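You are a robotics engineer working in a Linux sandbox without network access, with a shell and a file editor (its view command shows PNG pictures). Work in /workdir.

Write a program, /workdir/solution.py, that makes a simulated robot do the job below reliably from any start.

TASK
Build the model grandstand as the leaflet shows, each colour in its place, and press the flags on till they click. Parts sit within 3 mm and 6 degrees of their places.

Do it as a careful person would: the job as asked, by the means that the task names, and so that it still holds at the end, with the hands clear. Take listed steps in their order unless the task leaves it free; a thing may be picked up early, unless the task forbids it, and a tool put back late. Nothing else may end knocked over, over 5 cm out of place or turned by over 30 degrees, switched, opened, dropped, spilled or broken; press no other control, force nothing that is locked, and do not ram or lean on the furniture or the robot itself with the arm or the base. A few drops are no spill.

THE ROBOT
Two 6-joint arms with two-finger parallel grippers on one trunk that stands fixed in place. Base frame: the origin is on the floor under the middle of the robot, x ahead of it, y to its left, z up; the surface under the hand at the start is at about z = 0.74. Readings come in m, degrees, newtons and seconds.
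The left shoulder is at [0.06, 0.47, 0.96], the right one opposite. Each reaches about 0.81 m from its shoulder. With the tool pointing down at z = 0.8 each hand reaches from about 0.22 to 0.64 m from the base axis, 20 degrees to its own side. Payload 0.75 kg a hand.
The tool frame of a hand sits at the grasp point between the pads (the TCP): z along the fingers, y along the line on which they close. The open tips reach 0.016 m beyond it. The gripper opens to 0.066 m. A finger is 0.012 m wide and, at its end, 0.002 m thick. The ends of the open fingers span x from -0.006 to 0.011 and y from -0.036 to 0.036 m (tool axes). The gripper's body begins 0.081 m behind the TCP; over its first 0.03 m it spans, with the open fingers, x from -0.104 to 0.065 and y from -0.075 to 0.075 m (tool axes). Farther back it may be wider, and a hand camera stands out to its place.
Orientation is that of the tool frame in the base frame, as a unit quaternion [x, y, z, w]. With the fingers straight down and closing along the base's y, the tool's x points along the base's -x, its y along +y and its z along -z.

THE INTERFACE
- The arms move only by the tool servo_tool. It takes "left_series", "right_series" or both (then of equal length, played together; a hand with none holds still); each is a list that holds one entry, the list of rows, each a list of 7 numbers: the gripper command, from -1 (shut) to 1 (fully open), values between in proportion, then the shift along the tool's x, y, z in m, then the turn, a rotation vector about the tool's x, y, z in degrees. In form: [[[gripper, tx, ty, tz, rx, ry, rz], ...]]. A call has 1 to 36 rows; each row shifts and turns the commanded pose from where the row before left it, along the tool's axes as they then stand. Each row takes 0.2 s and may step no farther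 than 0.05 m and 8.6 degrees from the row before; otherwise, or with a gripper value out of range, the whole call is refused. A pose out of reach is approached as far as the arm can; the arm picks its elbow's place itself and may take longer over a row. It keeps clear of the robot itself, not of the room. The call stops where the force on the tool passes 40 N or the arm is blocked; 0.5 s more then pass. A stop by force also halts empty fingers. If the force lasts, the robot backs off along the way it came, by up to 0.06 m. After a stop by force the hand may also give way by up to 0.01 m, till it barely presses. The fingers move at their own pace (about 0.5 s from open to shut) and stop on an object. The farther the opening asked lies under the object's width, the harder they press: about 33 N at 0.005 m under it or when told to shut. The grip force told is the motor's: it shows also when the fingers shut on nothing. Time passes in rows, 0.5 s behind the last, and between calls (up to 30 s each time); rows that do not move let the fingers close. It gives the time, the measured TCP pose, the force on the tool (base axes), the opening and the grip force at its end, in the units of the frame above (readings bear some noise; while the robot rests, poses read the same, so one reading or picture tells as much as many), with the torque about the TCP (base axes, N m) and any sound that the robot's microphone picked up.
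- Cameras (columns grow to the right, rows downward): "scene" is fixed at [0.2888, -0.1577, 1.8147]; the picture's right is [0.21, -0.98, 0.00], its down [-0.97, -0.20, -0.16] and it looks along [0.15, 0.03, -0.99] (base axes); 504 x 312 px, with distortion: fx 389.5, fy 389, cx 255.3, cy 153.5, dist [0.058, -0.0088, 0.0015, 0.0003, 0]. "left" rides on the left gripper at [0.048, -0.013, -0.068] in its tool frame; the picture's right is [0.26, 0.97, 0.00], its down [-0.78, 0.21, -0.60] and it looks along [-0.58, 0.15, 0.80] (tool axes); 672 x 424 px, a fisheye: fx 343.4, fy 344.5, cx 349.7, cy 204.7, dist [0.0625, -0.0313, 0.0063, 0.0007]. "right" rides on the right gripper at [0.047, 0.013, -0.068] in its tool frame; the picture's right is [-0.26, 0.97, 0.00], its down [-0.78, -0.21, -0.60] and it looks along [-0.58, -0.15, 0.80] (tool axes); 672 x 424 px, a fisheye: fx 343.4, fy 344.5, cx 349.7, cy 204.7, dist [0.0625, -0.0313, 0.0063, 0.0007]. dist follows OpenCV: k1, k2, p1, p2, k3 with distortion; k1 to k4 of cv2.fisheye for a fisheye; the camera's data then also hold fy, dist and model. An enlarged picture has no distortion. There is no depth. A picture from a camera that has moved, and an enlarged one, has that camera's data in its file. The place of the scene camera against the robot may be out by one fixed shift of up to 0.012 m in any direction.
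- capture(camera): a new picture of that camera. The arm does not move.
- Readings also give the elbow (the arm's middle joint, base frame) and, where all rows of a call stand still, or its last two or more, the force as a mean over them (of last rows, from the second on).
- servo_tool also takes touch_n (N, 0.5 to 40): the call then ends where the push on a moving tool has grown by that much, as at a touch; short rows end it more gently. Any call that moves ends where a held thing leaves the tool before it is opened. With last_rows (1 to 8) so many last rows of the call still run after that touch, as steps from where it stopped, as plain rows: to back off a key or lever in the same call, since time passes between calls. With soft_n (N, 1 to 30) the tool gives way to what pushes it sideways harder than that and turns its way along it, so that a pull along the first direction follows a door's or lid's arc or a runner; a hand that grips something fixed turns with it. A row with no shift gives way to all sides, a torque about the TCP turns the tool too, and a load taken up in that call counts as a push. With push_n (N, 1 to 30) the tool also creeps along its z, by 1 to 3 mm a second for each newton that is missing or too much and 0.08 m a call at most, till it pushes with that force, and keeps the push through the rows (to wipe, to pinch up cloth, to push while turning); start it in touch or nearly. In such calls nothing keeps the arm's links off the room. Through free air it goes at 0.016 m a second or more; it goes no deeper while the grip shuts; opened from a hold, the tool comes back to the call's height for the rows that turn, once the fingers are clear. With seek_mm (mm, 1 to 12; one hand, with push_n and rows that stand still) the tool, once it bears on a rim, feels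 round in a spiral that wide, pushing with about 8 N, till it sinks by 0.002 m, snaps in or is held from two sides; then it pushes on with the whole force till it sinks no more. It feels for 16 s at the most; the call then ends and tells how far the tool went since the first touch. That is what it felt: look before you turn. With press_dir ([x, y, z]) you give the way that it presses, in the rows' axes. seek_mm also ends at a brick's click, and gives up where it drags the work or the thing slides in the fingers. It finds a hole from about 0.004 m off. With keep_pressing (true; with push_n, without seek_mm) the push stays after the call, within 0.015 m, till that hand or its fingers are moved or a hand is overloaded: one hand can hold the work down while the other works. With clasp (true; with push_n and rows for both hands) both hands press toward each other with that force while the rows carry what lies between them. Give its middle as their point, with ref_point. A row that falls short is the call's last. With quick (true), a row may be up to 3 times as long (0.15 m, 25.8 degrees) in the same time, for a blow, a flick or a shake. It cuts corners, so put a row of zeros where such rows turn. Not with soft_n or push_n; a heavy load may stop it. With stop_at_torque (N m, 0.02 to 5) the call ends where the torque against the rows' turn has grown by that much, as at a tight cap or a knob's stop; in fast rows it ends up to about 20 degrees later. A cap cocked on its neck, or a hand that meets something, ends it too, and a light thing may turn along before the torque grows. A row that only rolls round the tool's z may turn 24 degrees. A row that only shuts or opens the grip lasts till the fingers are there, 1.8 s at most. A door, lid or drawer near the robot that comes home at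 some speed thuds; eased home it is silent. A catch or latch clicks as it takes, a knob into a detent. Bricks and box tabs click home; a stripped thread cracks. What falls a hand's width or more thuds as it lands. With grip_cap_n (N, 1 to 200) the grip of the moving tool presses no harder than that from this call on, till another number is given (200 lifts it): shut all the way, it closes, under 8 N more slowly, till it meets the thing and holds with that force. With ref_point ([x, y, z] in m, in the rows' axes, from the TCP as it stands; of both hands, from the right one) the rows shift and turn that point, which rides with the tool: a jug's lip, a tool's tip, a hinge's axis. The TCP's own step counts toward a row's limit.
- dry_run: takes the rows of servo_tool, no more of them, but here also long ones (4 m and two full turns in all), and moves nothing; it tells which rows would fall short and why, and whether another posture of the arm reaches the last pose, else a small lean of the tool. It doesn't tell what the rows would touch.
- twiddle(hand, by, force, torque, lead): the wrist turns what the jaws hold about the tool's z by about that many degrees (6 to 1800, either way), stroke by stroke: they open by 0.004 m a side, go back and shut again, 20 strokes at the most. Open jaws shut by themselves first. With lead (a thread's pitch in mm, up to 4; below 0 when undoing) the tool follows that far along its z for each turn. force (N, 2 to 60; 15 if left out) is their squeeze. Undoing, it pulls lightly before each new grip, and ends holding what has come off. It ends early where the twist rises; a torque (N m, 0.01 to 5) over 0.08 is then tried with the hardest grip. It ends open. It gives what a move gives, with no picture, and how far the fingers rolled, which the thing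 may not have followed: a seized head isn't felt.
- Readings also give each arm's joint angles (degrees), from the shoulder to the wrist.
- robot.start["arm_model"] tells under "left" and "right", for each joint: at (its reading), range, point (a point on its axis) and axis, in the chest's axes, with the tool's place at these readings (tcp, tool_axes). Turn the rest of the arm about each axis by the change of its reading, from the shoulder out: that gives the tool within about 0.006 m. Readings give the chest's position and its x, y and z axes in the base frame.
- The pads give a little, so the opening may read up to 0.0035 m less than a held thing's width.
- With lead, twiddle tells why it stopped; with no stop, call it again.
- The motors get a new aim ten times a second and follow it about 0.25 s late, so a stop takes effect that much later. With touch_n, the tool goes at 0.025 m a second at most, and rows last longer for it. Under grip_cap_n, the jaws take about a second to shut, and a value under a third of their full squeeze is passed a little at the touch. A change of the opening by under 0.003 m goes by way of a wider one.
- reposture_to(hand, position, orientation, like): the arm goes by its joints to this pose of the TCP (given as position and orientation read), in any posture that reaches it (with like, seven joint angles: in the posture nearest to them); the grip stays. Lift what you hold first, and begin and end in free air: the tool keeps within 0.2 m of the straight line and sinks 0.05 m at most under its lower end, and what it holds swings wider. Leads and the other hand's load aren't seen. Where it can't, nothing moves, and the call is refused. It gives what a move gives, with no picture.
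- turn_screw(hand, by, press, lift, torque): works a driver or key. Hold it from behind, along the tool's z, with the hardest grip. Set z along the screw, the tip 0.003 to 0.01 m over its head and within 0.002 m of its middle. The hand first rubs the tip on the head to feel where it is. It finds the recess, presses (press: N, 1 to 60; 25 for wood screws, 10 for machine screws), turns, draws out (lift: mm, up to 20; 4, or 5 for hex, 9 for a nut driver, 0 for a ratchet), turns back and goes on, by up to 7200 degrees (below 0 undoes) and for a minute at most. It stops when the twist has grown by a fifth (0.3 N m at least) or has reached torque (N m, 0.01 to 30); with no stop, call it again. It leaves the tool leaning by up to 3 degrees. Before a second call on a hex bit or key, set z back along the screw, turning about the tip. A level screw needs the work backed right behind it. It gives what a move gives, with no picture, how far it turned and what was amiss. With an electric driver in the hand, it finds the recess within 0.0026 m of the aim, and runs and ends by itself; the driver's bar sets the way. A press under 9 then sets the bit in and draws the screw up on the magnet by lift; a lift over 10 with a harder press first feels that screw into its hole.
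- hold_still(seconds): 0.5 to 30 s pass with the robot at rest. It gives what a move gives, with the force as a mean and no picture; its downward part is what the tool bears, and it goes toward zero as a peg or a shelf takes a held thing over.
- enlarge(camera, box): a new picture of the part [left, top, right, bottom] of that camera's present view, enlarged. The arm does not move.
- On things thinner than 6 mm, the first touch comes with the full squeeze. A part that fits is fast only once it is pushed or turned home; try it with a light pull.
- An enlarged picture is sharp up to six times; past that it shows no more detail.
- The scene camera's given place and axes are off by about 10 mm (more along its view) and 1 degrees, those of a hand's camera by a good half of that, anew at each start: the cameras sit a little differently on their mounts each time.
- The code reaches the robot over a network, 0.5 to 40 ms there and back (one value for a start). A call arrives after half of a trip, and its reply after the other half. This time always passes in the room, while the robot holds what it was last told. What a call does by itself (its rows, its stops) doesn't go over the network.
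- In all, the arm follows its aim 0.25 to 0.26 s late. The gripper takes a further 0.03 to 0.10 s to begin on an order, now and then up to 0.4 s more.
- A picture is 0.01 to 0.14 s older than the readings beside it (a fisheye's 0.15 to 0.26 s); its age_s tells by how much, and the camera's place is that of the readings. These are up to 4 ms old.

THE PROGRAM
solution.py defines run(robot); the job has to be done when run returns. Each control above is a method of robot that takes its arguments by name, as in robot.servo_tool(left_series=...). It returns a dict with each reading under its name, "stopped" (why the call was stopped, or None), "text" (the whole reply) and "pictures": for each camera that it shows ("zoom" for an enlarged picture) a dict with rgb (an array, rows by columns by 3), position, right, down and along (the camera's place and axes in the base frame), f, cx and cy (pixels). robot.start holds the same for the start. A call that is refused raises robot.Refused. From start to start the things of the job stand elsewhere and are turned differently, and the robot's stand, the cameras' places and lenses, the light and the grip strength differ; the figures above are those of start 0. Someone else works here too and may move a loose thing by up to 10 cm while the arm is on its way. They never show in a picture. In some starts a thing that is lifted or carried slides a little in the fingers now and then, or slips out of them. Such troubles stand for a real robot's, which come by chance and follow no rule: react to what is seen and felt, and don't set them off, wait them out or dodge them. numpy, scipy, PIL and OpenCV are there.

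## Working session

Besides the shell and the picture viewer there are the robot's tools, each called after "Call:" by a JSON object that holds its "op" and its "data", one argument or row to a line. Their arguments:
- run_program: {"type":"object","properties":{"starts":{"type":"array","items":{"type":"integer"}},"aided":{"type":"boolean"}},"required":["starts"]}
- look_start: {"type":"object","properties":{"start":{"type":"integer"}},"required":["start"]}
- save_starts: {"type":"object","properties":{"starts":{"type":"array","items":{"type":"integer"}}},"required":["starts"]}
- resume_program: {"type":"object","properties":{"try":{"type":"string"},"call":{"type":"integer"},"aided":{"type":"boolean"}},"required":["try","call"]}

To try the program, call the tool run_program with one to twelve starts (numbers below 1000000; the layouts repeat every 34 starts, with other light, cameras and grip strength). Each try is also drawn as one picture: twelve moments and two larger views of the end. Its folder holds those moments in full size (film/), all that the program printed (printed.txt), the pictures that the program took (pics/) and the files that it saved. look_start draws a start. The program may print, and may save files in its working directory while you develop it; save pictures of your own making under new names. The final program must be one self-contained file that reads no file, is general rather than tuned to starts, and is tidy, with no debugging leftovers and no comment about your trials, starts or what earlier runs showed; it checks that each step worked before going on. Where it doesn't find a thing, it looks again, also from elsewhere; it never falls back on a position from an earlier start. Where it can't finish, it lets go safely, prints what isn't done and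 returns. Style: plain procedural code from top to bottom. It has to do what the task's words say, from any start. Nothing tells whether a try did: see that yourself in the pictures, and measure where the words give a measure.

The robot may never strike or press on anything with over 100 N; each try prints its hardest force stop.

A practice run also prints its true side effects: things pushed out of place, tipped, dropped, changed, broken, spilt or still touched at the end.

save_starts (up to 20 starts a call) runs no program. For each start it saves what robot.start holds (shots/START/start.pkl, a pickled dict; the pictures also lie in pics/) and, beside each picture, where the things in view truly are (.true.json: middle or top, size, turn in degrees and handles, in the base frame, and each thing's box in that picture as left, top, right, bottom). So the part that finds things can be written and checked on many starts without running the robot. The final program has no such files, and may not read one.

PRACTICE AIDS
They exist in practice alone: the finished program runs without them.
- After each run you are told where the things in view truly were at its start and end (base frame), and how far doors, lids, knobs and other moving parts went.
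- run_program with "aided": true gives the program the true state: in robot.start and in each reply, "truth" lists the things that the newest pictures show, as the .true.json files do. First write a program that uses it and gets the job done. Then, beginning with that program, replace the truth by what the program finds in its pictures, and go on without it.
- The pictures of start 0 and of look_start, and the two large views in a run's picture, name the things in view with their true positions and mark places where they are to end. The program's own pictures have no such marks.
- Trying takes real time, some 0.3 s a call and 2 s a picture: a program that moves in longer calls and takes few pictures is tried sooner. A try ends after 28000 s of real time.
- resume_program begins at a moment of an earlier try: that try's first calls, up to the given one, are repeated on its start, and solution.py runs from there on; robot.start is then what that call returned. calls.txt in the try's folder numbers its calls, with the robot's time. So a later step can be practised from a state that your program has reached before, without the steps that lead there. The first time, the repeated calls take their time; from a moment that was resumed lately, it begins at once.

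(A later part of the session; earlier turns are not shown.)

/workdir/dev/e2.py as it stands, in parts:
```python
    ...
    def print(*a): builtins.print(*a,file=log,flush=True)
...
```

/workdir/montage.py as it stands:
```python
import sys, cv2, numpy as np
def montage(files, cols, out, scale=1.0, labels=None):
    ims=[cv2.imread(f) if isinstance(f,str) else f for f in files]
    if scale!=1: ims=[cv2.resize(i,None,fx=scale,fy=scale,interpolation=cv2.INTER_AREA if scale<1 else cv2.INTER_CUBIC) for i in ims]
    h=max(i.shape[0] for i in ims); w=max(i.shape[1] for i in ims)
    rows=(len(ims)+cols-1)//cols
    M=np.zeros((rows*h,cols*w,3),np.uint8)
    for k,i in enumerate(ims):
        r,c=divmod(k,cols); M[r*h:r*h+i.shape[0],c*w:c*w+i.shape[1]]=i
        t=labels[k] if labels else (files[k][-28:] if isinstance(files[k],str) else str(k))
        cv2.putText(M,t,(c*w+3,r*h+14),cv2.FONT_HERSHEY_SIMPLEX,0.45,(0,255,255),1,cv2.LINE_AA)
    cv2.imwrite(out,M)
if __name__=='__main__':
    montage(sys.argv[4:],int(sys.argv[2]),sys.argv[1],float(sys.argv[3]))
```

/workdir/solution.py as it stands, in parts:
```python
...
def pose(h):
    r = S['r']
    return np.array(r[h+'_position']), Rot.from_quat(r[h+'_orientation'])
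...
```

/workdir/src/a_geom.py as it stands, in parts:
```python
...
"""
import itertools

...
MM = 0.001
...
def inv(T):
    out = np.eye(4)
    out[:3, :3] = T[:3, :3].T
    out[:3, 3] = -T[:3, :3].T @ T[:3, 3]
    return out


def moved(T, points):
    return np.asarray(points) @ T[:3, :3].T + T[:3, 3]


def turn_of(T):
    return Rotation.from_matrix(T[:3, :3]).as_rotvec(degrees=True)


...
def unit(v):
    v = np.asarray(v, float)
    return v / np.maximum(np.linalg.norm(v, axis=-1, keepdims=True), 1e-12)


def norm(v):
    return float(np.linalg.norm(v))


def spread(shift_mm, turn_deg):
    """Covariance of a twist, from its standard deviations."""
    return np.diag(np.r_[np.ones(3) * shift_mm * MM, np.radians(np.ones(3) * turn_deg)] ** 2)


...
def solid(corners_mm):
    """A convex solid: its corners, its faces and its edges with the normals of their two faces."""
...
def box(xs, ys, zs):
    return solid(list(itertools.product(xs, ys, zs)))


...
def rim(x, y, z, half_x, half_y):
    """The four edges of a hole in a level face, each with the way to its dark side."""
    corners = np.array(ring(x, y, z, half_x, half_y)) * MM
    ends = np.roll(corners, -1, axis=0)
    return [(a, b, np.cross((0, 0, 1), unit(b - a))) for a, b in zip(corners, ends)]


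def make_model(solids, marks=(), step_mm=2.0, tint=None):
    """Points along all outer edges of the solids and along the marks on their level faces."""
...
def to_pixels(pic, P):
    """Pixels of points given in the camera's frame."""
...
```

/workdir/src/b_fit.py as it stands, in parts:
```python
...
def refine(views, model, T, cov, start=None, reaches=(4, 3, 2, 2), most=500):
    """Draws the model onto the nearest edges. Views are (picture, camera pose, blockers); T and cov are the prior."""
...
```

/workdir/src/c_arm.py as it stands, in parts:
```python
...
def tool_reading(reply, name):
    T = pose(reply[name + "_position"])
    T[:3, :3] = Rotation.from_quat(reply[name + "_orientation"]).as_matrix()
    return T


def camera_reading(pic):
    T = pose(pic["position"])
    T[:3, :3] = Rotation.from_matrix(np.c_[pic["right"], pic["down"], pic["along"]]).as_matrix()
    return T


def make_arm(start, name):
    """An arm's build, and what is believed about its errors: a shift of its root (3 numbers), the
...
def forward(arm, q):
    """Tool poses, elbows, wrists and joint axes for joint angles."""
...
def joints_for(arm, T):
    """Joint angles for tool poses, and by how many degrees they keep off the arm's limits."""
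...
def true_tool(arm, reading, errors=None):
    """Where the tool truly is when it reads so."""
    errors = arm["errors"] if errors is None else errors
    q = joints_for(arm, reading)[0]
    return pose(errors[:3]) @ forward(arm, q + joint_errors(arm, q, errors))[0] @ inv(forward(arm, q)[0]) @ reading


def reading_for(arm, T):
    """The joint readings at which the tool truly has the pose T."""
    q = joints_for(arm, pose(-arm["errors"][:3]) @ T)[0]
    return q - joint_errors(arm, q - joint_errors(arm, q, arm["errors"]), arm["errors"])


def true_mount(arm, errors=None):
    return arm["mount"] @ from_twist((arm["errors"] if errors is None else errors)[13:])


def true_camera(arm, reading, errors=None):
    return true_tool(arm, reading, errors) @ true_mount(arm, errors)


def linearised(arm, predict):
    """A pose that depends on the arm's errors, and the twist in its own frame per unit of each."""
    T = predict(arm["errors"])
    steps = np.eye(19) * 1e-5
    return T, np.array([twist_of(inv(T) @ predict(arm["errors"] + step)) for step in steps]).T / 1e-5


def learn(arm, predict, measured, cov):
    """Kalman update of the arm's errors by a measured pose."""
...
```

View /tmp/m.png

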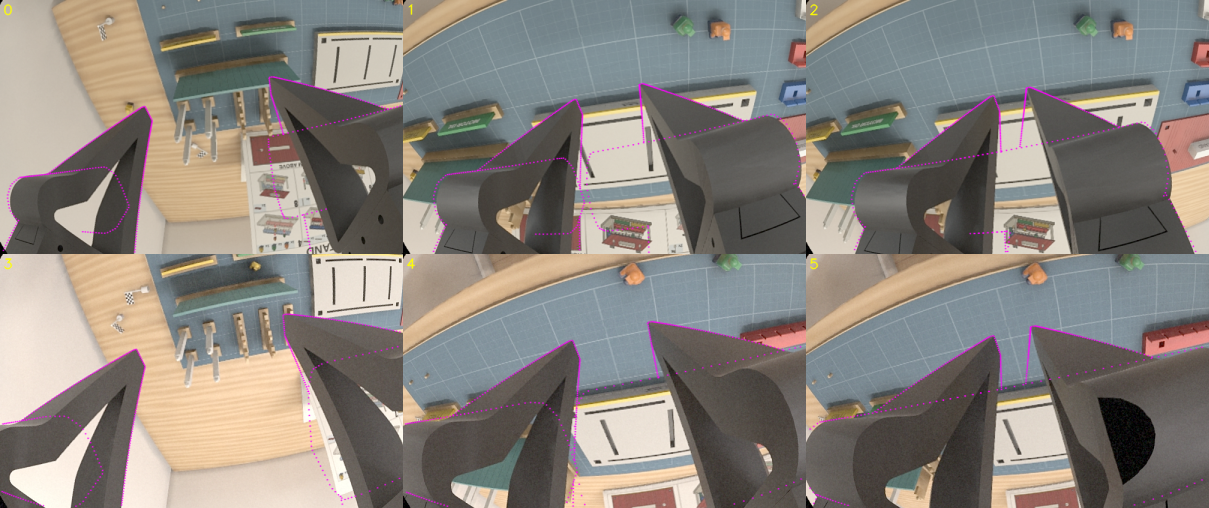

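```bash
cd /workdir && cat > dev/e5.py <<'E'
import pickle,time
def run(robot):
    A={n:make_arm(robot.start,n) for n in ('left','right')}
    for a in A.values(): a['reading']=tool_reading(robot.start,a['name']); a['cmd']=a['reading'].copy()
    L=[]
    def note(a,r,tag):
        a['reading']=tool_reading(r,a['name']); L.append(dict(tag=tag,cmd=joints_for(a,a['cmd'])[0],q=joints_for(a,a['reading'])[0],jq=np.delete(r[a['name']+'_joint angles'],2),T=a['reading'],C=a['cmd'],t=r['t'],stopped=r['stopped'],F=r[a['name']+'_ft_force'],M=r[a['name']+'_ft_torque'],wall=time.time()))
    def send(a,Ts,still=2,tag='',**k):
        rows=[]
        for T in Ts:
            D=inv(a['cmd'])@T; rows.append([1.0,*map(float,D[:3,3]),*map(float,turn_of(D))]); a['cmd']=T
        r=robot.servo_tool(**{a['name']+'_series':[rows+[[1.0,0,0,0,0,0,0]]*still]},**k); note(a,r,tag); return r
    def goto(a,T,**k):
        T0=a['cmd']; w=turn_of(inv(T0)@T); n=int(max(1,np.ceil(norm(T[:3,3]-T0[:3,3])/0.03),np.ceil(norm(w)/7)))
        return send(a,[pose((T[:3,3]-T0[:3,3])*(i+1)/n)@T0@pose(turn=w*(i+1)/n) for i in range(n)],**k)
    D=pose(turn=(0,180,0))
    goto(A['left'],pose([0.25,0.45,1.08])@D)
    a=A['right']; goto(a,pose([0.35,-0.2,1.0])@D); goto(a,pose([0.38,-0.12,0.86])@D,tag='go')
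    for s in (0.5,1,2,4,8,16): note(a,robot.hold_still(seconds=s),'hold')
    q0=joints_for(a,a['cmd'])[0]; rng=np.random.default_rng(1); b=np.array([.3,.8,.35,.3,.3,.3])
    F=lambda q:forward(a,q)[0]
    for n,amp,rep in ((12,2.0,1),(24,2.0,1),(12,1.6,2)):
        for i in range(7):
            q=q0+rng.normal(size=6)*0.7
            send(a,[F(q+b*amp*(1-0.7*k/n)*(-1)**k) for k in range(n) for _ in range(rep)]+[F(q)],tag='d%d_%d'%(n,rep))
    for i in range(6):
        q=q0+rng.normal(size=6)*1.5; send(a,[F(q)],tag='jump',still=1)
        note(a,robot.hold_still(seconds=0.5),'h'); note(a,robot.hold_still(seconds=3),'h')
    q=q0.copy()
    for sg in (1,-1,1):
        for i in range(14):
            q=q+sg*b*0.25; send(a,[F(q)],tag='step',still=0)
    r=goto(a,pose([0.40,-0.11,0.76])@D,touch_n=4,tag='touch'); print(r['text'][:300])
    send(a,[a['cmd']],tag='after'); send(a,[pose([0,0,0.02])@a['cmd']],tag='up')
    pickle.dump(L,open('data.pkl','wb'))
E
cat src/*.py dev/e5.py > solution.py
```

```text
(no output)
```

Call:
{"op": "run_program", "data": {
  "starts": [1,5,12]
}}

```text
start 1: the program ran to its end; ended at 216 s after 93 calls; force stops 0; side effects: none; picture: runs/011_start1/film.png
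truly, at the start (base frame, m): stepped frame middle [0.495, -0.255, 0.78], turned -90.0 degrees; stepped frame middle [0.495, -0.307, 0.78], turned -90.0 degrees; stepped frame middle [0.495, -0.359, 0.78], turned -90.0 degrees; seat row middle [0.316, 0.205, 0.755], turned -90.0 degrees; spectator figure middle [0.451, -0.591, 0.754], turned 69.0 degrees; seat row middle [0.262, 0.205, 0.755], turned -90.0 degrees; spectator figure middle [0.282, -0.032, 0.76], turned 131.0 degrees; seat row middle [0.37, 0.205, 0.755], turned -90.0 degrees; spectator figure middle [0.288, 0.001, 0.76], turned 94.0 degrees; wall panel middle [0.4, -0.365, 0.796], turned -90.0 degrees; advert board middle [0.338, -0.43, 0.762], turned -90.0 degrees; advert board middle [0.338, -0.295, 0.762], turned -90.0 degrees; roof post middle [0.465, -0.42, 0.806], turned -90.0 degrees; roof post middle [0.465, -0.472, 0.806], turned -90.0 degrees; roof post middle [0.52, -0.42, 0.806], turned -90.0 degrees; roof post middle [0.52, -0.472, 0.806], turned -90.0 degrees
truly, at the end (base frame, m): stepped frame middle [0.495, -0.255, 0.78], turned -90.0 degrees; stepped frame middle [0.495, -0.307, 0.78], turned -90.0 degrees; stepped frame middle [0.495, -0.359, 0.78], turned -90.0 degrees; seat row middle [0.316, 0.205, 0.755], turned -90.0 degrees; spectator figure middle [0.451, -0.591, 0.754], turned 69.0 degrees; seat row middle [0.262, 0.205, 0.755], turned -90.0 degrees; spectator figure middle [0.282, -0.032, 0.76], turned 131.0 degrees; seat row middle [0.37, 0.205, 0.755], turned -90.0 degrees; spectator figure middle [0.288, 0.001, 0.76], turned 94.0 degrees; wall panel middle [0.4, -0.365, 0.796], turned -90.0 degrees; advert board middle [0.338, -0.43, 0.762], turned -90.0 degrees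; advert board middle [0.338, -0.295, 0.762], turned -90.0 degrees; roof post middle [0.465, -0.42, 0.806], turned -90.0 degrees; roof post middle [0.465, -0.472, 0.806], turned -90.0 degrees; roof post middle [0.52, -0.42, 0.806], turned -90.0 degrees; roof post middle [0.52, -0.472, 0.806], turned -90.0 degrees
t: 213.4
left_position: [0.2472, 0.4515, 1.0775]
left_orientation: [-0.002, 1.0, -0.009, 0.0]
left_ft_force: [-1.1, 0.1, -0.1]
left_ft_torque: [0.01, 0.01, 0.03]
left_width: 0.066
left_gripper_force: 0.1
left_joint angles: [4.6, -32.4, 0.0, 116.3, 1.0, 96.1, 4.9]
left_elbow: [-0.0498, 0.4791, 1.2451

start 5: the program ran to its end; ended at 217 s after 93 calls; force stops 0; side effects: none; picture: runs/011_start5/film.png
truly, at the start (base frame, m): stepped frame middle [0.545, -0.255, 0.78], turned -90.0 degrees; stepped frame middle [0.545, -0.307, 0.78], turned -90.0 degrees; stepped frame middle [0.545, -0.359, 0.78], turned -90.0 degrees; seat row middle [0.367, 0.11, 0.755], turned 93.0 degrees; spectator figure middle [0.414, -0.313, 0.76], turned 53.0 degrees; seat row middle [0.312, 0.205, 0.755], turned -90.0 degrees; spectator figure middle [0.285, -0.009, 0.76], turned 140.0 degrees; seat row middle [0.42, 0.205, 0.755], turned -90.0 degrees; spectator figure middle [0.284, -0.092, 0.76], turned 26.0 degrees; wall panel middle [0.45, -0.365, 0.796], turned -90.0 degrees; advert board middle [0.388, -0.43, 0.762], turned -90.0 degrees; advert board middle [0.388, -0.295, 0.762], turned -90.0 degrees; roof post middle [0.515, -0.42, 0.806], turned -90.0 degrees; roof post middle [0.515, -0.472, 0.806], turned -90.0 degrees; roof post middle [0.57, -0.42, 0.806], turned -90.0 degrees; roof post middle [0.57, -0.472, 0.806], turned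 -90.0 degrees
truly, at the end (base frame, m): stepped frame middle [0.545, -0.255, 0.78], turned -90.0 degrees; stepped frame middle [0.545, -0.307, 0.78], turned -90.0 degrees; stepped frame middle [0.545, -0.359, 0.78], turned -90.0 degrees; seat row middle [0.367, 0.11, 0.755], turned 93.0 degrees; spectator figure middle [0.414, -0.313, 0.76], turned 53.0 degrees; seat row middle [0.312, 0.205, 0.755], turned -90.0 degrees; spectator figure middle [0.285, -0.009, 0.76], turned 140.0 degrees; seat row middle [0.42, 0.205, 0.755], turned -90.0 degrees; spectator figure middle [0.284, -0.092, 0.76], turned 26.0 degrees; wall panel middle [0.45, -0.365, 0.796], turned -90.0 degrees; advert board middle [0.388, -0.43, 0.762], turned -90.0 degrees; advert board middle [0.388, -0.295, 0.762], turned -90.0 degrees; roof post middle [0.515, -0.42, 0.806], turned -90.0 degrees; roof post middle [0.515, -0.472, 0.806], turned -90.0 degrees; roof post middle [0.57, -0.42, 0.806], turned -90.0 degrees; roof post middle [0.57, -0.472, 0.806], turned -90.0 degrees
t: 215.1
left_position: [0.2494, 0.451, 1.0772]
left_orientation: [-0.002, 1.0, -0.009, 0.001]
left_ft_force: [0.6, 0.2, 0.5]
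left_ft_torque: [-0.02, 0.02, 0.01]
left_width: 0.066
left_gripper_force: 0.1
left_joint angles: [4.7, -32.0, 0.0, 116.1, 1.0, 95.8, 5.0]
left_elbow: [-0.0478, 0.4788, 1.246]

start 12: the program ran to its end; ended at 217 s after 93 calls; force stops 0; side effects: none; picture: runs/011_start12/film.png
truly, at the start (base frame, m): stepped frame middle [0.545, -0.255, 0.78], turned -90.0 degrees; stepped frame middle [0.545, -0.307, 0.78], turned -90.0 degrees; stepped frame middle [0.545, -0.359, 0.78], turned -90.0 degrees; seat row middle [0.364, 0.278, 0.755], turned 95.0 degrees; spectator figure middle [0.419, -0.545, 0.754], turned 92.0 degrees; seat row middle [0.312, 0.205, 0.755], turned -90.0 degrees; spectator figure middle [0.349, -0.029, 0.76], turned -7.0 degrees; seat row middle [0.422, 0.239, 0.755], turned -86.0 degrees; spectator figure middle [0.276, -0.171, 0.76], turned -50.0 degrees; wall panel middle [0.45, -0.365, 0.796], turned -90.0 degrees; advert board middle [0.388, -0.43, 0.762], turned -90.0 degrees; advert board middle [0.388, -0.295, 0.762], turned -90.0 degrees; roof post middle [0.515, -0.42, 0.806], turned -90.0 degrees; roof post middle [0.515, -0.472, 0.806], turned -90.0 degrees; roof post middle [0.57, -0.42, 0.806], turned -90.0 degrees; roof post middle [0.57, -0.472, 0.806], turned -90.0 degrees
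truly, at the end (base frame, m): stepped frame middle [0.545, -0.255, 0.78], turned -90.0 degrees; stepped frame middle [0.545, -0.307, 0.78], turned -90.0 degrees; stepped frame middle [0.545, -0.359, 0.78], turned -90.0 degrees; seat row middle [0.364, 0.278, 0.755], turned 95.0 degrees; spectator figure middle [0.419, -0.545, 0.754], turned 92.0 degrees; seat row middle [0.312, 0.205, 0.755], turned -90.0 degrees; spectator figure middle [0.349, -0.029, 0.76], turned -7.0 degrees; seat row middle [0.422, 0.239, 0.755], turned -86.0 degrees; spectator figure middle [0.276, -0.171, 0.76], turned -50.0 degrees; wall panel middle [0.45, -0.365, 0.796], turned -90.0 degrees; advert board middle [0.388, -0.43, 0.762], turned -90.0 degrees; advert board middle [0.388, -0.295, 0.762], turned -90.0 degrees; roof post middle [0.515, -0.42, 0.806], turned -90.0 degrees; roof post middle [0.515, -0.472, 0.806], turned -90.0 degrees; roof post middle [0.57, -0.42, 0.806], turned -90.0 degrees; roof post middle [0.57, -0.472, 0.806], turned -90.0 degrees
t: 214.3
left_position: [0.2473, 0.452, 1.0772]
left_orientation: [-0.003, 1.0, -0.008, -0.001]
left_ft_force: [0.8, -0.1, -0.5]
left_ft_torque: [0.0, 0.01, 0.02]
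left_width: 0.0659
left_gripper_force: 0.0
left_joint angles: [4.5, -32.3, 0.0, 116.3, 0.9, 96.1, 5.0]
left_elbow: [-0.0499, 0.4789, 1.24
```

```bash
cd /workdir && cat > /tmp/t.py <<'E'
import pickle,numpy as np
np.set_printoptions(precision=2,suppress=True,linewidth=170)
L=pickle.load(open('runs/011_start1/data.pkl','rb'))
pw=L[0]['wall']
for i,d in enumerate(L):
    if i<2 or (d['tag']=='step' and i>78): continue
    print('%-6s t%5.1f w%.1f'%(d['tag'],d['t'],d['wall']-L[i-1]['wall']),d['cmd']-d['q'],(d['T'][:3,3]-d['C'][:3,3])*1000,d['stopped'] or '',np.array(d['F']) if i>88 else '')
for s in (5,12):
    L=pickle.load(open('runs/011_start%d/data.pkl'%s,'rb'))
    for tag in('d12_1','d24_1','d12_2'):
        X=np.array([np.r_[d['cmd']-d['q'],(d['T'][:3,3]-d['C'][:3,3])*1000] for d in L if d['tag']==tag]); print(s,tag,X.mean(0),X.std(0))
E
python /tmp/t.py
```

```text
go     t  8.3 w2.2 [ 0.25  0.12 -0.45  0.06 -0.4   0.23] [-0.9 -4.3 -1.1]  
hold   t  9.3 w0.7 [ 0.22  0.13 -0.44  0.15 -0.34  0.15] [-0.7 -4.1 -1. ]  
hold   t 10.8 w1.1 [ 0.21  0.07 -0.32  0.15 -0.41  0.15] [-0.5 -3.8 -0.9]  
hold   t 13.4 w1.7 [ 0.21  0.04 -0.22  0.15 -0.47  0.15] [-0.3 -3.6 -0.7]  
hold   t 17.9 w3.1 [ 0.27  0.03 -0.21 -0.02 -0.31  0.28] [ 0.1 -3.1 -0.7]  
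hold   t 26.4 w5.4 [ 0.25 -0.08 -0.07  0.07 -0.26  0.22] [ 0.7 -2.6 -1. ]  
hold   t 42.9 w11.8 [ 0.19 -0.2   0.01  0.07 -0.22  0.16] [ 0.6 -2.  -1.6]  
d12_1  t 46.4 w3.2 [ 0.15 -0.67  0.15  0.23 -0.2  -0.05] [ 0.71 -2.12 -4.73]  
d12_1  t 49.9 w2.9 [ 0.13 -0.6  -0.11  0.31 -0.23 -0.07] [-0.27 -3.27 -5.45]  
d12_1  t 53.4 w3.0 [ 0.07 -0.84 -0.06  0.3  -0.25  0.09] [-0.75 -3.   -7.25]  
d12_1  t 56.9 w2.8 [ 0.03 -0.71 -0.06  0.45  0.01  0.09] [ 0.19 -2.31 -6.08]  
d12_1  t 60.4 w3.3 [ 0.11 -0.94  0.14  0.16 -0.26  0.02] [-0.12 -2.15 -7.15]  
d12_1  t 63.9 w2.8 [ 0.03 -0.56 -0.09  0.24 -0.28  0.08] [-0.86 -2.47 -5.05]  
d12_1  t 67.4 w3.3 [ 0.1  -0.78  0.03  0.38 -0.26 -0.15] [ 0.09 -2.87 -6.37]  
d24_1  t 73.3 w4.2 [ 0.04 -0.58  0.07  0.51 -0.29 -0.22] [ 0.38 -2.52 -4.51]  
d24_1  t 79.2 w5.4 [ 0.11 -0.49  0.08  0.42 -0.05 -0.06] [ 1.21 -1.98 -3.64]  
d24_1  t 85.2 w5.3 [ 0.06 -0.85  0.29  0.44 -0.36 -0.05] [ 0.7  -2.08 -5.69]  
d24_1  t 91.1 w5.6 [ 0.05 -0.59  0.12  0.38 -0.18 -0.24] [ 0.52 -1.77 -4.29]  
d24_1  t 97.0 w5.0 [ 0.06 -0.62  0.1   0.49 -0.23 -0.21] [ 0.62 -2.38 -4.66]  
d24_1  t102.9 w5.2 [ 0.09 -0.63  0.12  0.31 -0.23 -0.13] [ 0.35 -2.14 -4.62]  
d24_1  t108.8 w5.2 [ 0.1  -0.76  0.15  0.41 -0.24  0.02] [ 0.69 -2.39 -5.54]  
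d12_2  t114.7 w5.3 [ 0.03 -0.62 -0.27  0.29  0.08 -0.15] [-0.73 -2.61 -6.38]  
d12_2  t120.6 w5.0 [ 0.15 -0.61 -0.24  0.28 -0.1  -0.17] [-0.29 -3.55 -6.05]  
d12_2  t126.5 w4.2 [ 0.12 -0.62 -0.01  0.36 -0.07  0.2 ] [ 0.66 -2.48 -5.31]  
d12_2  t132.4 w5.3 [ 0.1  -0.65 -0.05  0.39 -0.06 -0.12] [ 0.35 -2.68 -5.54]  
d12_2  t138.3 w4.5 [-0.01 -0.65  0.02  0.36 -0.16  0.05] [-0.2  -1.9  -5.34]  
d12_2  t144.2 w4.5 [ 0.06 -0.69 -0.12  0.44 -0.   -0.01] [ 0.09 -2.69 -6.34]  
d12_2  t150.1 w4.6 [ 0.07 -0.59 -0.24  0.45  0.15 -0.1 ] [ 0.37 -2.61 -6.13]  
jump   t151.0 w1.2 [ 0.14  0.28  0.32  0.26 -0.47  0.2 ] [ 1.89 -0.94  3.84]  
h      t152.0 w0.8 [ 0.17  0.22  0.33  0.17 -0.51  0.28] [ 1.79 -1.04  3.44]  
h      t155.5 w2.3 [ 0.17  0.23  0.15  0.17 -0.33  0.28] [ 1.49 -1.34  2.64]  
jump   t156.4 w0.7 [ 0.17 -0.24  0.36  0.17 -0.33 -0.12] [ 1.81 -0.99 -0.24]  
h      t157.5 w0.8 [ 0.16 -0.22  0.29  0.18 -0.27 -0.13] [ 1.61 -1.09 -0.44]  
h      t161.0 w2.4 [ 0.17 -0.31  0.25  0.17 -0.31 -0.12] [ 1.31 -1.49 -1.34]  
jump   t161.9 w1.1 [ 0.14 -1.41 -0.4   0.46 -0.23  0.31] [ -1.55  -5.54 -13.98]  
h      t162.9 w0.7 [ 0.12 -1.32 -0.46  0.47 -0.11  0.29] [ -1.45  -5.24 -13.48]  
h      t166.4 w2.2 [ 0.07 -1.26 -0.26  0.48 -0.21  0.23] [ -1.15  -4.34 -11.98]  
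jump   t167.3 w0.7 [ 0.29 -0.13  0.27  0.12 -0.19 -0.17] [ 2.49 -1.35  0.23]  
h      t168.3 w0.8 [ 0.21 -0.24  0.41  0.2  -0.46 -0.05] [ 1.99 -1.35 -0.07]  
h      t171.8 w2.3 [ 0.17 -0.27  0.42  0.29 -0.53 -0.13] [ 1.79 -1.45 -0.27]  
jump   t172.7 w1.1 [ 0.32 -0.43 -0.42 -0.07 -0.74  0.17] [-1.85 -5.86 -5.83]  
h      t173.7 w0.8 [ 0.28 -0.41 -0.39  0.02 -0.72  0.1 ] [-1.65 -5.66 -5.53]  
h      t177.2 w2.3 [ 0.28 -0.42 -0.23  0.04 -0.72  0.09] [-1.05 -4.96 -4.73]  
jump   t178.1 w0.7 [ 0.    0.03 -0.27  0.56 -0.25 -0.42] [-0.32 -2.94 -1.11]  
h      t179.1 w0.7 [-0.   -0.   -0.2   0.56 -0.3  -0.42] [-0.22 -2.74 -1.01]  
h      t182.6 w2.5 [ 0.03  0.   -0.19  0.48 -0.23 -0.36] [-0.02 -2.54 -0.91]  
step   t183.3 w1.1 [ 0.11  0.05  0.22  0.33 -0.16  0.  ] [ 1.99 -0.75  1.46]  
step   t184.2 w0.7 [ 0.17  0.15  0.1   0.48 -0.19  0.03] [ 2.28 -1.79  1.72]  
step   t184.9 w0.6 [ 0.23  0.41 -0.1   0.55  0.12 -0.02] [ 3.07 -2.02  2.86]  
step   t185.6 w0.6 [ 0.1   0.27 -0.04  0.69  0.15 -0.18] [ 2.77 -1.45  2.  ]  
step   t186.3 w0.6 [ 0.23  0.17  0.07  0.28 -0.05 -0.07] [ 2.48 -1.46  1.73]  
step   t187.0 w0.6 [ 0.21  0.11  0.12  0.51 -0.17 -0.16] [ 2.69 -1.96  1.45]  
step   t187.7 w0.7 [ 0.28  0.33  0.04  0.49 -0.02 -0.05] [ 3.41 -1.96  2.86]  
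step   t188.4 w0.6 [ 0.31  0.26  0.03  0.53 -0.07 -0.01] [ 3.43 -2.44  2.26]  
step   t189.1 w0.6 [ 0.22  0.35  0.11  0.58 -0.19 -0.08] [ 3.15 -1.92  3.35]  
step   t189.8 w0.6 [ 0.21  0.35  0.09  0.72 -0.06 -0.12] [ 3.68 -1.88  3.24]  
step   t190.5 w0.6 [ 0.23  0.31  0.19  0.42 -0.06 -0.05] [ 3.42 -0.94  3.31]  
step   t191.2 w0.6 [ 0.28  0.3   0.25  0.47 -0.07  0.02] [ 4.06 -1.09  3.48]  
step   t191.9 w0.6 [ 0.24  0.45 -0.2   0.5   0.1  -0.12] [ 2.7  -2.22  2.73]  
step   t192.6 w0.6 [ 0.21  0.22 -0.06  0.62 -0.01 -0.05] [ 2.75 -2.35  1.48]  
step   t193.3 w1.0 [ 0.17  0.07 -0.27  0.45 -0.09 -0.05] [ 0.9  -3.22 -0.57]  
step   t194.0 w0.6 [ 0.09 -0.16 -0.3   0.38 -0.2  -0.13] [-0.44 -3.39 -2.52]  
step   t194.8 w0.6 [ 0.05 -0.38 -0.34  0.31 -0.29 -0.06] [-1.58 -3.84 -4.49]  
step   t195.4 w0.7 [-0.04 -0.59 -0.37  0.33 -0.34 -0.19] [-2.62 -3.98 -6.26]  
step   t196.2 w0.7 [-0.14 -0.77 -0.36  0.26 -0.38 -0.3 ] [-3.65 -3.62 -7.65]  
step   t196.9 w0.7 [-0.13 -0.99 -0.31  0.2  -0.41 -0.4 ] [-3.87 -3.74 -9.24]  
step   t197.6 w0.6 [-0.01 -1.15 -0.38  0.06 -0.46 -0.14] [ -4.09  -4.76 -10.84]  
step   t198.3 w1.9 [-0.06 -1.29 -0.47  0.29 -0.19 -0.21] [ -3.81  -4.86 -12.55]  
step   t199.0 w0.7 [-0.13 -1.24 -0.39  0.24 -0.21 -0.18] [ -3.92  -3.96 -11.77]  
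step   t199.7 w0.7 [-0.1  -1.47 -0.27  0.19 -0.3  -0.17] [ -3.93  -3.95 -13.1 ]  
step   t200.4 w0.7 [-0.13 -1.32 -0.39  0.23 -0.28 -0.25] [ -4.23  -4.12 -12.54]  
step   t201.1 w0.8 [-0.02 -1.25 -0.47  0.37 -0.16 -0.12] [ -3.12  -4.89 -12.38]  
step   t201.8 w0.7 [-0.09 -1.46 -0.33  0.3  -0.3  -0.2 ] [ -3.71  -4.35 -13.44]  
step   t202.5 w0.8 [-0.08 -1.41 -0.37  0.33 -0.42 -0.22] [ -3.9  -4.9 -13.3]  
step   t203.2 w0.8 [ 0.04 -1.17 -0.29  0.33 -0.29 -0.07] [ -2.31  -4.55 -10.94]  
step   t203.9 w1.3 [ 0.14 -0.99 -0.13  0.32 -0.19  0.07] [-0.62 -3.89 -8.68]  
step   t204.6 w0.6 [ 0.11 -0.78 -0.04  0.47 -0.21 -0.12] [ 0.07 -3.42 -6.54]  
touch  t213.4 w0.9 [ -1.86  10.16  -4.57  -0.39 -11.25  -1.91] [-38.3 -17.2  67.1] stopped in row 1 (right hand): the force on the tool changed by as much as was asked; the commanded pose now lies on the row's line, as far along as the tool got [ 1.  -0.6 -2.9]
after  t214.6 w1.0 [ -1.86  10.15  -4.52  -0.39 -11.29  -1.91] [-38.2 -17.1  67.3]  [-0.6 -0.1 -2.9]
up     t215.7 w1.4 [ -1.86   9.04  -3.83  -0.35 -11.61  -1.94] [-39.4 -18.6  60.8]  [ 0.3  0.5 -6.3]
5 d12_1 [ 0.13 -0.48  0.05  0.55 -0.06 -0.14  1.56 -2.45 -3.74] [0.13 0.23 0.18 0.03 0.12 0.13 0.37 1.25 1.71]
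5 d24_1 [ 0.05 -0.59  0.23  0.57 -0.19 -0.23  1.36 -1.78 -3.78] [0.03 0.13 0.31 0.1  0.26 0.14 0.92 0.97 1.93]
5 d12_2 [-0.03 -0.44 -0.12  0.65 -0.02 -0.39  0.29 -2.32 -4.21] [0.09 0.12 0.11 0.06 0.09 0.18 0.65 0.83 1.14]
12 d12_1 [ 0.12 -0.75  0.18  0.24 -0.2  -0.02  0.66 -1.91 -5.33] [0.08 0.09 0.11 0.07 0.12 0.12 0.56 0.62 0.66]
12 d24_1 [ 0.14 -0.59  0.32  0.27 -0.34 -0.08  1.2  -1.67 -3.44] [0.03 0.11 0.08 0.13 0.11 0.08 0.15 0.54 1.02]
12 d12_2 [ 0.1  -0.57  0.11  0.31 -0.22 -0.11  0.58 -2.05 -4.2 ] [0.07 0.08 0.07 0.09 0.18 0.08 0.63 0.76 0.78]
```

```bash
cd /workdir && cat > src/d_parts.py <<'E'


# ---------------------------------------------------------------- the gripper and the kit (mm)

def section(z, xs, ys):
    return [(x, y, z) for x in xs for y in ys]


@functools.cache
def fingers(width_mm):
    """The two fingers' solids at an opening."""
    solids = []
    for side in (-1, 1):
        def ys(inner, outer):
            return side * (width_mm / 2 + inner), side * (width_mm / 2 + outer)
        solids.append(solid(section(16, (-1.7, 8.2), ys(0, 1.8)) + section(-38, (-21, 19), ys(5.2, 25.5))
                            + section(-75, (-27, 19.5), ys(8, 28.5))))
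        solids.append(solid([(20 + 8.6 * np.cos(a), y, -50 + 8.6 * np.sin(a))
                             for a in np.arange(8) * np.pi / 4 for y in ys(6, 26)]))
    return solids


def finger_tips(width_mm):
    """The outline of the finger tips, by which the camera finds its place on the hand."""
    solids = [solid(section(16, (-1.7, 8.2), side * (width_mm / 2 + np.array([0, 1.8])))
                    + section(-20, (-14.5, 15.4), side * (width_mm / 2 + np.array([3.5, 17.6])))) for side in (-1, 1)]
    model = make_model(solids, step_mm=1, tint="dark")
    model["crease"][:] = False
    return only_where(model, model["at"][:, 2] > -16 * MM)


def only_where(model, keep):
    return {key: value[keep] if isinstance(value, np.ndarray) else value for key, value in model.items()}


def plate_model():
    marks = [edge for y in (-80, 0, 80) for edge in rim(0, y, 0, 39.2, 3.2)]
    marks += [edge for y in (-51, 51) for edge in rim(-53, y, 0, 2.2, 46.2)]
    marks += [edge for x in (-53, 53) for y in (-113, 113) for edge in rim(x, y, 0, 5.2, 5.2)]
    marks += rim(53, 0, 0, 2.2, 97.2)
    marks.append((np.array([-62, -120, 0]) * MM, np.array([-62, 120, 0]) * MM, np.zeros(3)))
    return make_model([box((-66, 66), (-126, 126), (-16, 0))], marks)
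E
sed -i 's/^import itertools/import functools\nimport itertools/' src/a_geom.py
cat > dev/x_move.py <<'E'
import pickle,time
BAND=np.array([0.16,0.82,0.28,0.14,0.14,0.12])
LOG=[]; PICS={}
def note(arm,reply):
    n=arm['name']; arm['reading']=tool_reading(reply,n); arm['width']=reply[n+'_width']; arm['reply']=reply
def send(arm,commands,still=1,**options):
    rows=[]
    for T in commands:
        D=inv(arm['cmd'])@T; rows.append([float(arm['grip']),*map(float,D[:3,3]),*map(float,turn_of(D))]); arm['cmd']=T
    rows+=[[float(arm['grip']),0,0,0,0,0,0]]*still
    while rows:
        reply=arm['robot'].servo_tool(**{arm['name']+'_series':[rows[:36]]},**options); rows=rows[36:]; note(arm,reply)
        if reply['stopped']: print('STOP',reply['stopped']); arm['cmd']=arm['reading']; break
    return reply
def line(A,B,step=0.035,turn=7):
    w=turn_of(inv(A)@B); n=int(max(1,np.ceil(norm(B[:3,3]-A[:3,3])/step),np.ceil(norm(w)/turn)))
    return [pose((B[:3,3]-A[:3,3])*(i+1)/n)@A@pose(turn=w*(i+1)/n) for i in range(n)]
def tool(arm): return true_tool(arm,arm['reading'])
def go(arm,T,step=0.035,still=1,tag='',**o):
    q0=joints_for(arm,arm['reading'])[0]; q=reading_for(arm,T); e=q-q0
    way=np.where(np.abs(e)>[0.03,0.05,0.05,0.08,0.08,0.1],np.sign(e),0)
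    c=q+arm['droop']+BAND*way
    send(arm,line(arm['cmd'],forward(arm,c)[0],step),still,**o)
    q1=joints_for(arm,arm['reading'])[0]
    if not arm['reply']['stopped'] and np.abs(q1-q).max()<1.5: arm['droop']=arm['droop']+np.where(way!=0,0.6*(q-q1),0)
    err=(tool(arm)[:3,3]-T[:3,3])*1000
    LOG.append(dict(tag=tag,arm=arm['name'],q0=q0,q=q,c=c,q1=q1,err=err,F=arm['reply'][arm['name']+'_ft_force'],t=arm['reply']['t']))
    return err
def settle(arm,T,tol=0.5,n=6,tag='s'):
    for i in range(n):
        e=go(arm,T,still=0,tag=tag+str(i))
        if norm(e[:2])<tol and abs(e[2])<2*tol: break
    return e
def grip(arm,mm,**o):
    arm['grip']=float(np.clip(mm/33-1,-1,1)); send(arm,[],1,**o); return arm['width']*1000
def look(arm,name=None,box=None):
    pic=arm['robot'].capture(camera=arm['name'])['pictures'][arm['name']] if box is None else arm['robot'].enlarge(camera=arm['name'],box=box)['pictures']['zoom']
    pic['reading']=camera_reading(pic)@inv(arm['mount']); pic['width']=arm['width']; pic['arm']=arm['name']
    if box is None: arm['pic']=pic
    if name: PICS[name]=dict(pic,camera=true_camera(arm,pic['reading']),tool=true_tool(arm,pic['reading']))
    return pic
def zoom(arm,P,half_mm,name):
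    C=true_camera(arm,arm['reading']); p=moved(inv(C),P); u,v=to_pixels(arm['pic'],p); h=max(30,min(200,half_mm*MM/norm(p)*343))
    u=np.clip(u,h,672-h); v=np.clip(v,h,424-h)
    return look(arm,name,[int(u-h),int(v-h),int(u+h),int(v+h)])
def blockers(arm): return [(fingers(round(arm['width']*1000)),inv(true_mount(arm)),1*MM)]
def measure(arm,pic,model,pred,noise,bl,extra=spread(1,0.3)):
    T,H=linearised(arm,pred); views=[(pic,np.eye(4),bl)]
    r=fit(views,model,T,H@arm['cov']@H.T+extra)
    if r['score']>0.5:
        r2=refine(views,model,r['pose'],spread(20,5),reaches=(2,2)); learn(arm,pred,r2['pose'],r2['cov']+noise)
    return r['score']
def aim(yaw=0,tilt=0): return pose(turn=(0,0,yaw))@pose(turn=(0,180-tilt,0))
PLATE=plate_model()
def sight(arm,B,name=None):
    pic=look(arm,name); return measure(arm,pic,PLATE,lambda e:inv(true_camera(arm,pic['reading'],e))@B,spread(0.3,0.1),blockers(arm))
def setup(robot):
    A={n:make_arm(robot.start,n) for n in ('left','right')}
    for a in A.values(): a['robot']=robot; note(a,robot.start); a['cmd']=a['reading']; a['droop']=np.array([0,-0.5,0,0.3*a['side']*0,-0.1,0])
    return A
def calibrate(arm,B):
    s=arm['side']; out=[]
    for k,(d,yaw,tilt) in enumerate([((-0.03,-0.08*s,0.2),0,15),((-0.03,-0.07*s,0.13),30*s,15),((0,-0.08*s,0.14),90*s,20),((-0.06,-0.1*s,0.12),-30*s,5),((-0.08,-0.05*s,0.1),20*s,40)]):
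        T=pose(B[:3,3]+d)@aim(yaw,tilt)
        while joints_for(arm,T)[1]<8: T=pose(0.01*unit(arm['shoulder']-T[:3,3])*(1,1,0))@T
        go(arm,T,still=3)
        if k==0:
            pic=look(arm); out.append(measure(arm,pic,finger_tips(arm['width']*1000),lambda e:inv(true_mount(arm,e)),spread((0.7,0.2,0.7),0.2),[]))
        out.append(sight(arm,B,'cal_%s%d'%(arm['name'],k)))
    print(arm['name'],np.round(out,2))
def finish(): pickle.dump((LOG,{k:{a:b for a,b in p.items() if a not in('smooth','edge maps','tint maps')} for k,p in PICS.items()}),open('data.pkl','wb'))
E
cat > dev/e6.py <<'E'
def run(robot):
    A=setup(robot); L,R=A['left'],A['right']
    K=np.array([0.425,-0.075,0.762]); B=pose(K)
    try:
        go(L,pose([0.3,0.3,1.05])@aim()); calibrate(R,B); go(R,pose([0.3,-0.35,1.05])@aim()); calibrate(L,B)
        go(L,pose([0.3,0.3,1.05])@aim())
        def viewer(V,P):
            s=V['side']; go(V,pose(P+(0,-s*0.13,0.0))@aim(90*s,75),step=0.045,still=2)
        def show(name,H,V,G,opening,center,half,yaws,back=True,depth=0.012):
            up=pose([0,0,1.0-G[2,3]])@G
            go(H,up); grip(H,opening); go(H,pose([0,0,0.05])@G,still=2); look(H,name+'_hover')
            settle(H,pose([0,0,0.015])@G); settle(H,G,n=3); look(H,name+'_open'); w=grip(H,0); send(H,[],2); w=H['width']*1000; at=tool(H); look(H,name+'_shut')
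            go(H,pose([0,0,0.03])@G,step=0.01); go(H,up,still=2); look(H,name+'_held'); print(name,'w %.1f %.1f'%(w,H['width']*1000),(at[:3,3]-G[:3,3]).round(4))
            C=inv(at)@pose(center)
            P=np.array([0.36,-0.12*H['side'],1.0])
            for k,yaw in enumerate(yaws):
                T=pose(P)@pose(turn=(0,0,yaw))@inv(C); go(H,T,still=2)
                if k==0: viewer(V,P-(0,H['side']*-0.03,0.04))
                look(V,'%s_v%d'%(name,k)); X=tool(H)@C; PICS['%s_v%d'%(name,k)]['part']=X
                for j,(off,h) in enumerate(half): zoom(V,moved(X,np.array(off)*MM),h,'%s_z%d%d'%(name,k,j)); PICS['%s_z%d%d'%(name,k,j)]['part']=X
            go(V,pose([0.3,-0.25*V['side'],1.0])@aim(90*V['side'],45),step=0.045)
            go(H,pose([0,0,1.0-at[2,3]])@at); go(H,pose([0,0,0.04])@at); e0=settle(H,pose([0,0,depth+0.003])@at,0.35,8,'i'); look(H,name+'_over')
            for d in (depth-0.002,depth-0.006,0,0): e=go(H,pose([0,0,d])@at,step=0.004,still=0,tag='down')
            print(' back',e0.round(1),e.round(1),H['reply'][H['name']+'_ft_force']); grip(H,opening); go(H,pose([0,0,0.05])@G,step=0.01); go(H,up)
        def G(x,y,z,yaw): return pose([x,y,z])@aim(yaw)@pose([-0.0025,0,-0.008])
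        show('frame',R,L,G(0.495,-0.255,0.783,0),30,(0.495,-0.255,0.746),[((0,0,34),55),((30,0,0),15)],(0,60,90),depth=0.01)
        show('post',R,L,G(0.465,-0.42,0.848,0),30,(0.465,-0.42,0.746),[((0,0,5),15),((0,0,115),15)],(0,45),depth=0.016)
        show('wall',R,L,G(0.40,-0.365,0.834,90),30,(0.40,-0.365,0.746),[((0,90,5),15)],(0,-60),depth=0.016)
        show('board',R,L,G(0.338,-0.295,0.770,90),24,(0.338,-0.295,0.746),[((0,42,5),15)],(0,-60),depth=0.01)
        show('fig',R,L,G(0.282,-0.032,0.762,41),30,(0.282,-0.032,0.746),[((0,0,12),22)],(49,4,-41,-86,-131),depth=0.0)
        go(R,pose([0.3,-0.35,1.05])@aim())
        show('row',L,R,G(0.316,0.205,0.755,-90),40,(0.316,0.205,0.746),[((0,-80,5),25)],(0,60),depth=0.0)
        show('roof',L,R,G(0.478,0.205,0.765,-90),40,(0.478,0.205,0.746),[((-53,-113,0),20),((0,-80,15),20)],(0,),depth=0.0)
    finally: finish()
E
cat src/*.py dev/x_move.py dev/e6.py > solution.py; python -c "
import pickle;exec(open('solution.py').read())
st=pickle.load(open('shots/1/start.pkl','rb')); L=make_arm(st,'left'); R=make_arm(st,'right')
print(joints_for(L,tool_reading(st,'left')),st['left_joint angles'])
for V in (L,R):
  P=np.array([0.36,0.12*V['side'],1.0])-(0,V['side']*0.03,0.04); T=pose(P+(0,-V['side']*0.13,0))@aim(90*V['side'],75); print(T.round(2),joints_for(V,T))
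"
```

```text
(array([ 5.66161695e+01,  3.79342010e+01,  5.23768378e+01, -2.92479820e-02,
        9.07695831e+01,  5.62722788e+01]), np.float64(29.15642527537733)) [56.6, 38.0, 0.0, 52.3, 0.0, 90.9, 56.3]
[[-0.    1.    0.    0.36]
 [ 0.26  0.   -0.97  0.04]
 [-0.97  0.   -0.26  0.96]
 [ 0.    0.    0.    1.  ]] (array([  38.3473327 ,   21.32757157,  112.14510285,  106.50659146,
         52.19517869, -133.91750733]), np.float64(3.493408536652595))
[[-0.   -1.    0.    0.36]
 [-0.26  0.    0.97 -0.04]
 [-0.97  0.   -0.26  0.96]
 [ 0.    0.    0.    1.  ]] (array([  38.3260766 ,   21.31785765,  112.162364  ,  106.49418072,
         52.21211169, -133.92112098]), np.float64(3.5058192797559826))
```

Call:
{"op": "run_program", "data": {
  "starts": [1]
}}

```text
start 1: the program ran to its end; ended at 333 s after 316 calls; force stops 0; side effects: none; picture: runs/012_start1/film.png
truly, at the start (base frame, m): stepped frame middle [0.495, -0.255, 0.78], turned -90.0 degrees; stepped frame middle [0.495, -0.307, 0.78], turned -90.0 degrees; stepped frame middle [0.495, -0.359, 0.78], turned -90.0 degrees; seat row middle [0.316, 0.205, 0.755], turned -90.0 degrees; spectator figure middle [0.451, -0.591, 0.754], turned 69.0 degrees; seat row middle [0.262, 0.205, 0.755], turned -90.0 degrees; spectator figure middle [0.282, -0.032, 0.76], turned 131.0 degrees; seat row middle [0.37, 0.205, 0.755], turned -90.0 degrees; spectator figure middle [0.288, 0.001, 0.76], turned 94.0 degrees; wall panel middle [0.4, -0.365, 0.796], turned -90.0 degrees; advert board middle [0.338, -0.43, 0.762], turned -90.0 degrees; advert board middle [0.338, -0.295, 0.762], turned -90.0 degrees; roof post middle [0.465, -0.42, 0.806], turned -90.0 degrees; roof post middle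 [0.465, -0.472, 0.806], turned -90.0 degrees; roof post middle [0.52, -0.42, 0.806], turned -90.0 degrees; roof post middle [0.52, -0.472, 0.806], turned -90.0 degrees
truly, at the end (base frame, m): stepped frame middle [0.492, -0.256, 0.784], turned -90.0 degrees; stepped frame middle [0.492, -0.308, 0.78], turned -90.0 degrees; stepped frame middle [0.492, -0.36, 0.78], turned -90.0 degrees; seat row middle [0.331, 0.257, 0.755], turned -90.0 degrees; spectator figure middle [0.451, -0.591, 0.754], turned 69.0 degrees; seat row middle [0.261, 0.205, 0.755], turned -90.0 degrees; spectator figure middle [0.279, -0.031, 0.76], turned 130.0 degrees; seat row middle [0.369, 0.204, 0.755], turned -90.0 degrees; spectator figure middle [0.286, 0.001, 0.76], turned 93.0 degrees; wall panel middle [0.397, -0.365, 0.796], turned -90.0 degrees; advert board middle [0.335, -0.295, 0.762], turned -90.0 degrees; roof post middle [0.461, -0.473, 0.806], turned -90.0 degrees; roof post middle [0.516, -0.421, 0.806], turned -90.0 degrees; roof post middle [0.516, -0.473, 0.806], turned -90.0 degrees; grandstand roof middle [0.476, 0.204, 0.759], turned -90.0 degrees; chequered flag middle [0.608, -0.475, 0.744], turned -54.0 degrees
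right [0.91 0.97 0.96 0.96 0.97 0.97]
left [0.93 0.97 0.92 0.95 0.96 0.96]
frame w 4.8 4.8 [ 0.0001 -0.0003  0.0004]
 back [0.1 0.2 0. ] [-0.8  0.   1.9] [-7.8, -3.5, 10.9]
post w 8.8 8.8 [0.0012 0.0006 0.0013]
 back [-0.2 -0.2 -0.6] [ 2.3 -0.2  2.5] [3.2, 0.7, 17.1]
wall w 3.0 2.9 [ 0.0011 -0.0003 -0.0013]
 back [ 0.1  0.2 -0.3] [-0.1  0.5  0.3] [-1.8, -0.7, -2.4]
board w 2.9 2.9 [ 0.0007 -0.0008 -0.0008]
 back [-0.8 -0.3 -2. ] [0.8 0.3 0.4] [3.9, 2.6, 3.1]
fig w 13.9 13.9 [ 0.0003 -0.0003 -0.0001]
 back [ 0.1  0.  -0.4] [ 0.3 -0.   0.1] [-6.9, -11.1, 9.2]
row w 0.0 0.0 [ 0.004  -0.0033  0.0041]
 back [ 0.   0.  -0.5] [ 0.8 -1.   0.1] [-3.8, 4.5, 15.7]
roof w 15.2 15.2 [ 0.0004 -0.0002  0.0007]
 back [ 0.2 -0.1 -0.7] [ 0.6 -0.5 -0.4] [6.8, -4.4, 0.7]
```

View /workdir/runs/012_start1/film.png

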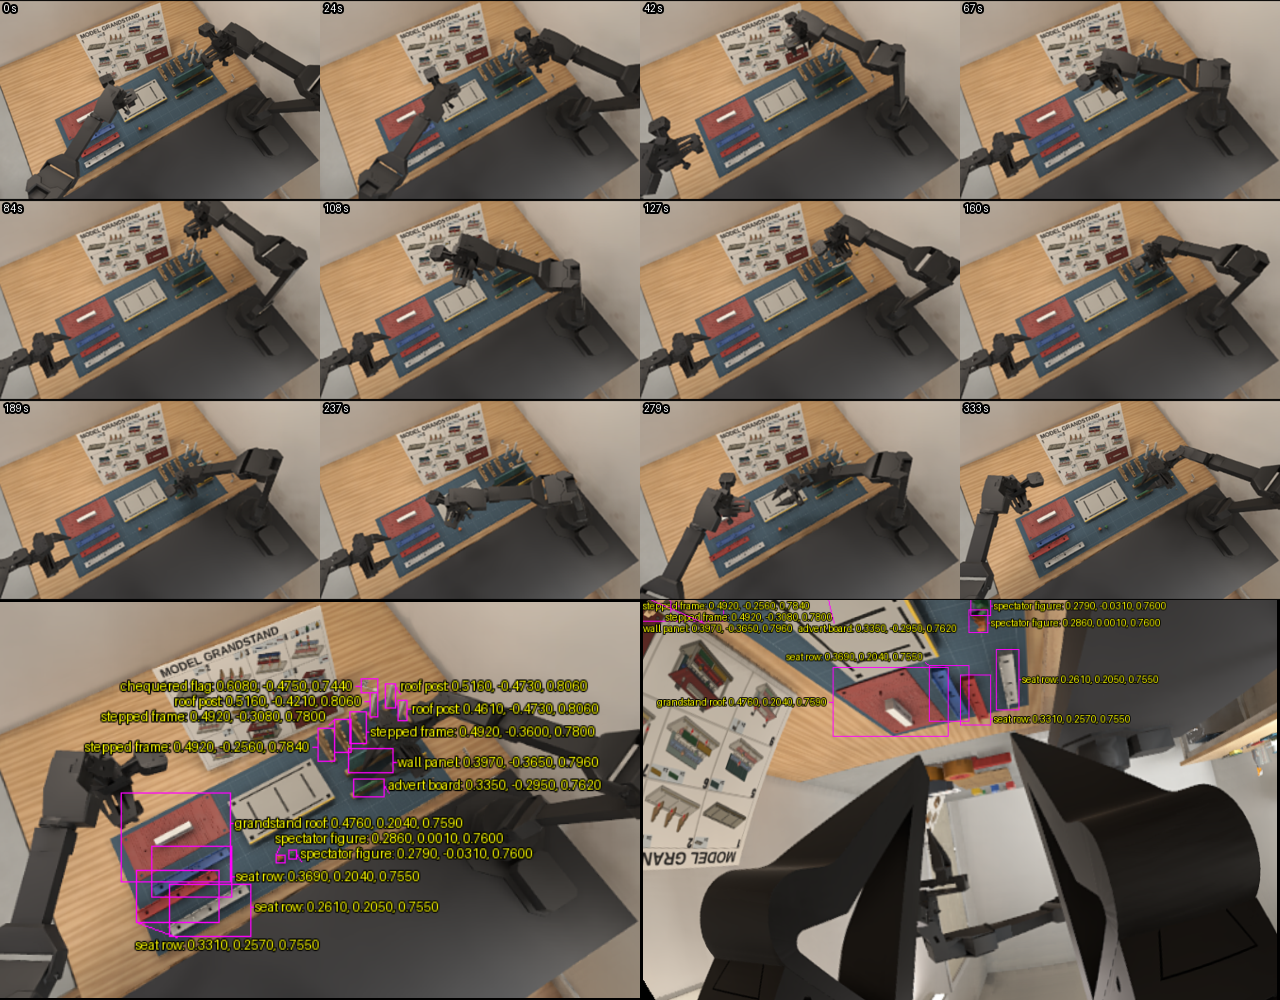

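```bash
cd /workdir && cat > dev/pp.py <<'E'
import pickle,glob,sys,numpy as np,cv2,re
from montage import montage
# pp.py run[:start] cols scale rot regex
r=sys.argv[1].split(':'); d=glob.glob('/workdir/runs/%03d_start%s'%(int(r[0]),r[1] if len(r)>1 else '*'))[0]
LOG,P=pickle.load(open(d+'/data.pkl','rb'))
ks=[k for k in P if re.fullmatch(sys.argv[5],k)]
ims=[np.ascontiguousarray((P[k]['rgb'][::-1,::-1] if int(sys.argv[4]) else P[k]['rgb'])[:,:,::-1]) for k in ks]
montage(ims,int(sys.argv[2]),'/tmp/m.png',float(sys.argv[3]),ks)
E
PYTHONPATH=. python dev/pp.py 12 4 0.6 1 '(frame|post|wall|board)_z.*'
```

```text
Traceback (most recent call last):
  File "/workdir/dev/pp.py", line 1, in <module>
    import pickle,glob,sys,numpy as np,cv2,re
ModuleNotFoundError: No module named 'cv2'
```

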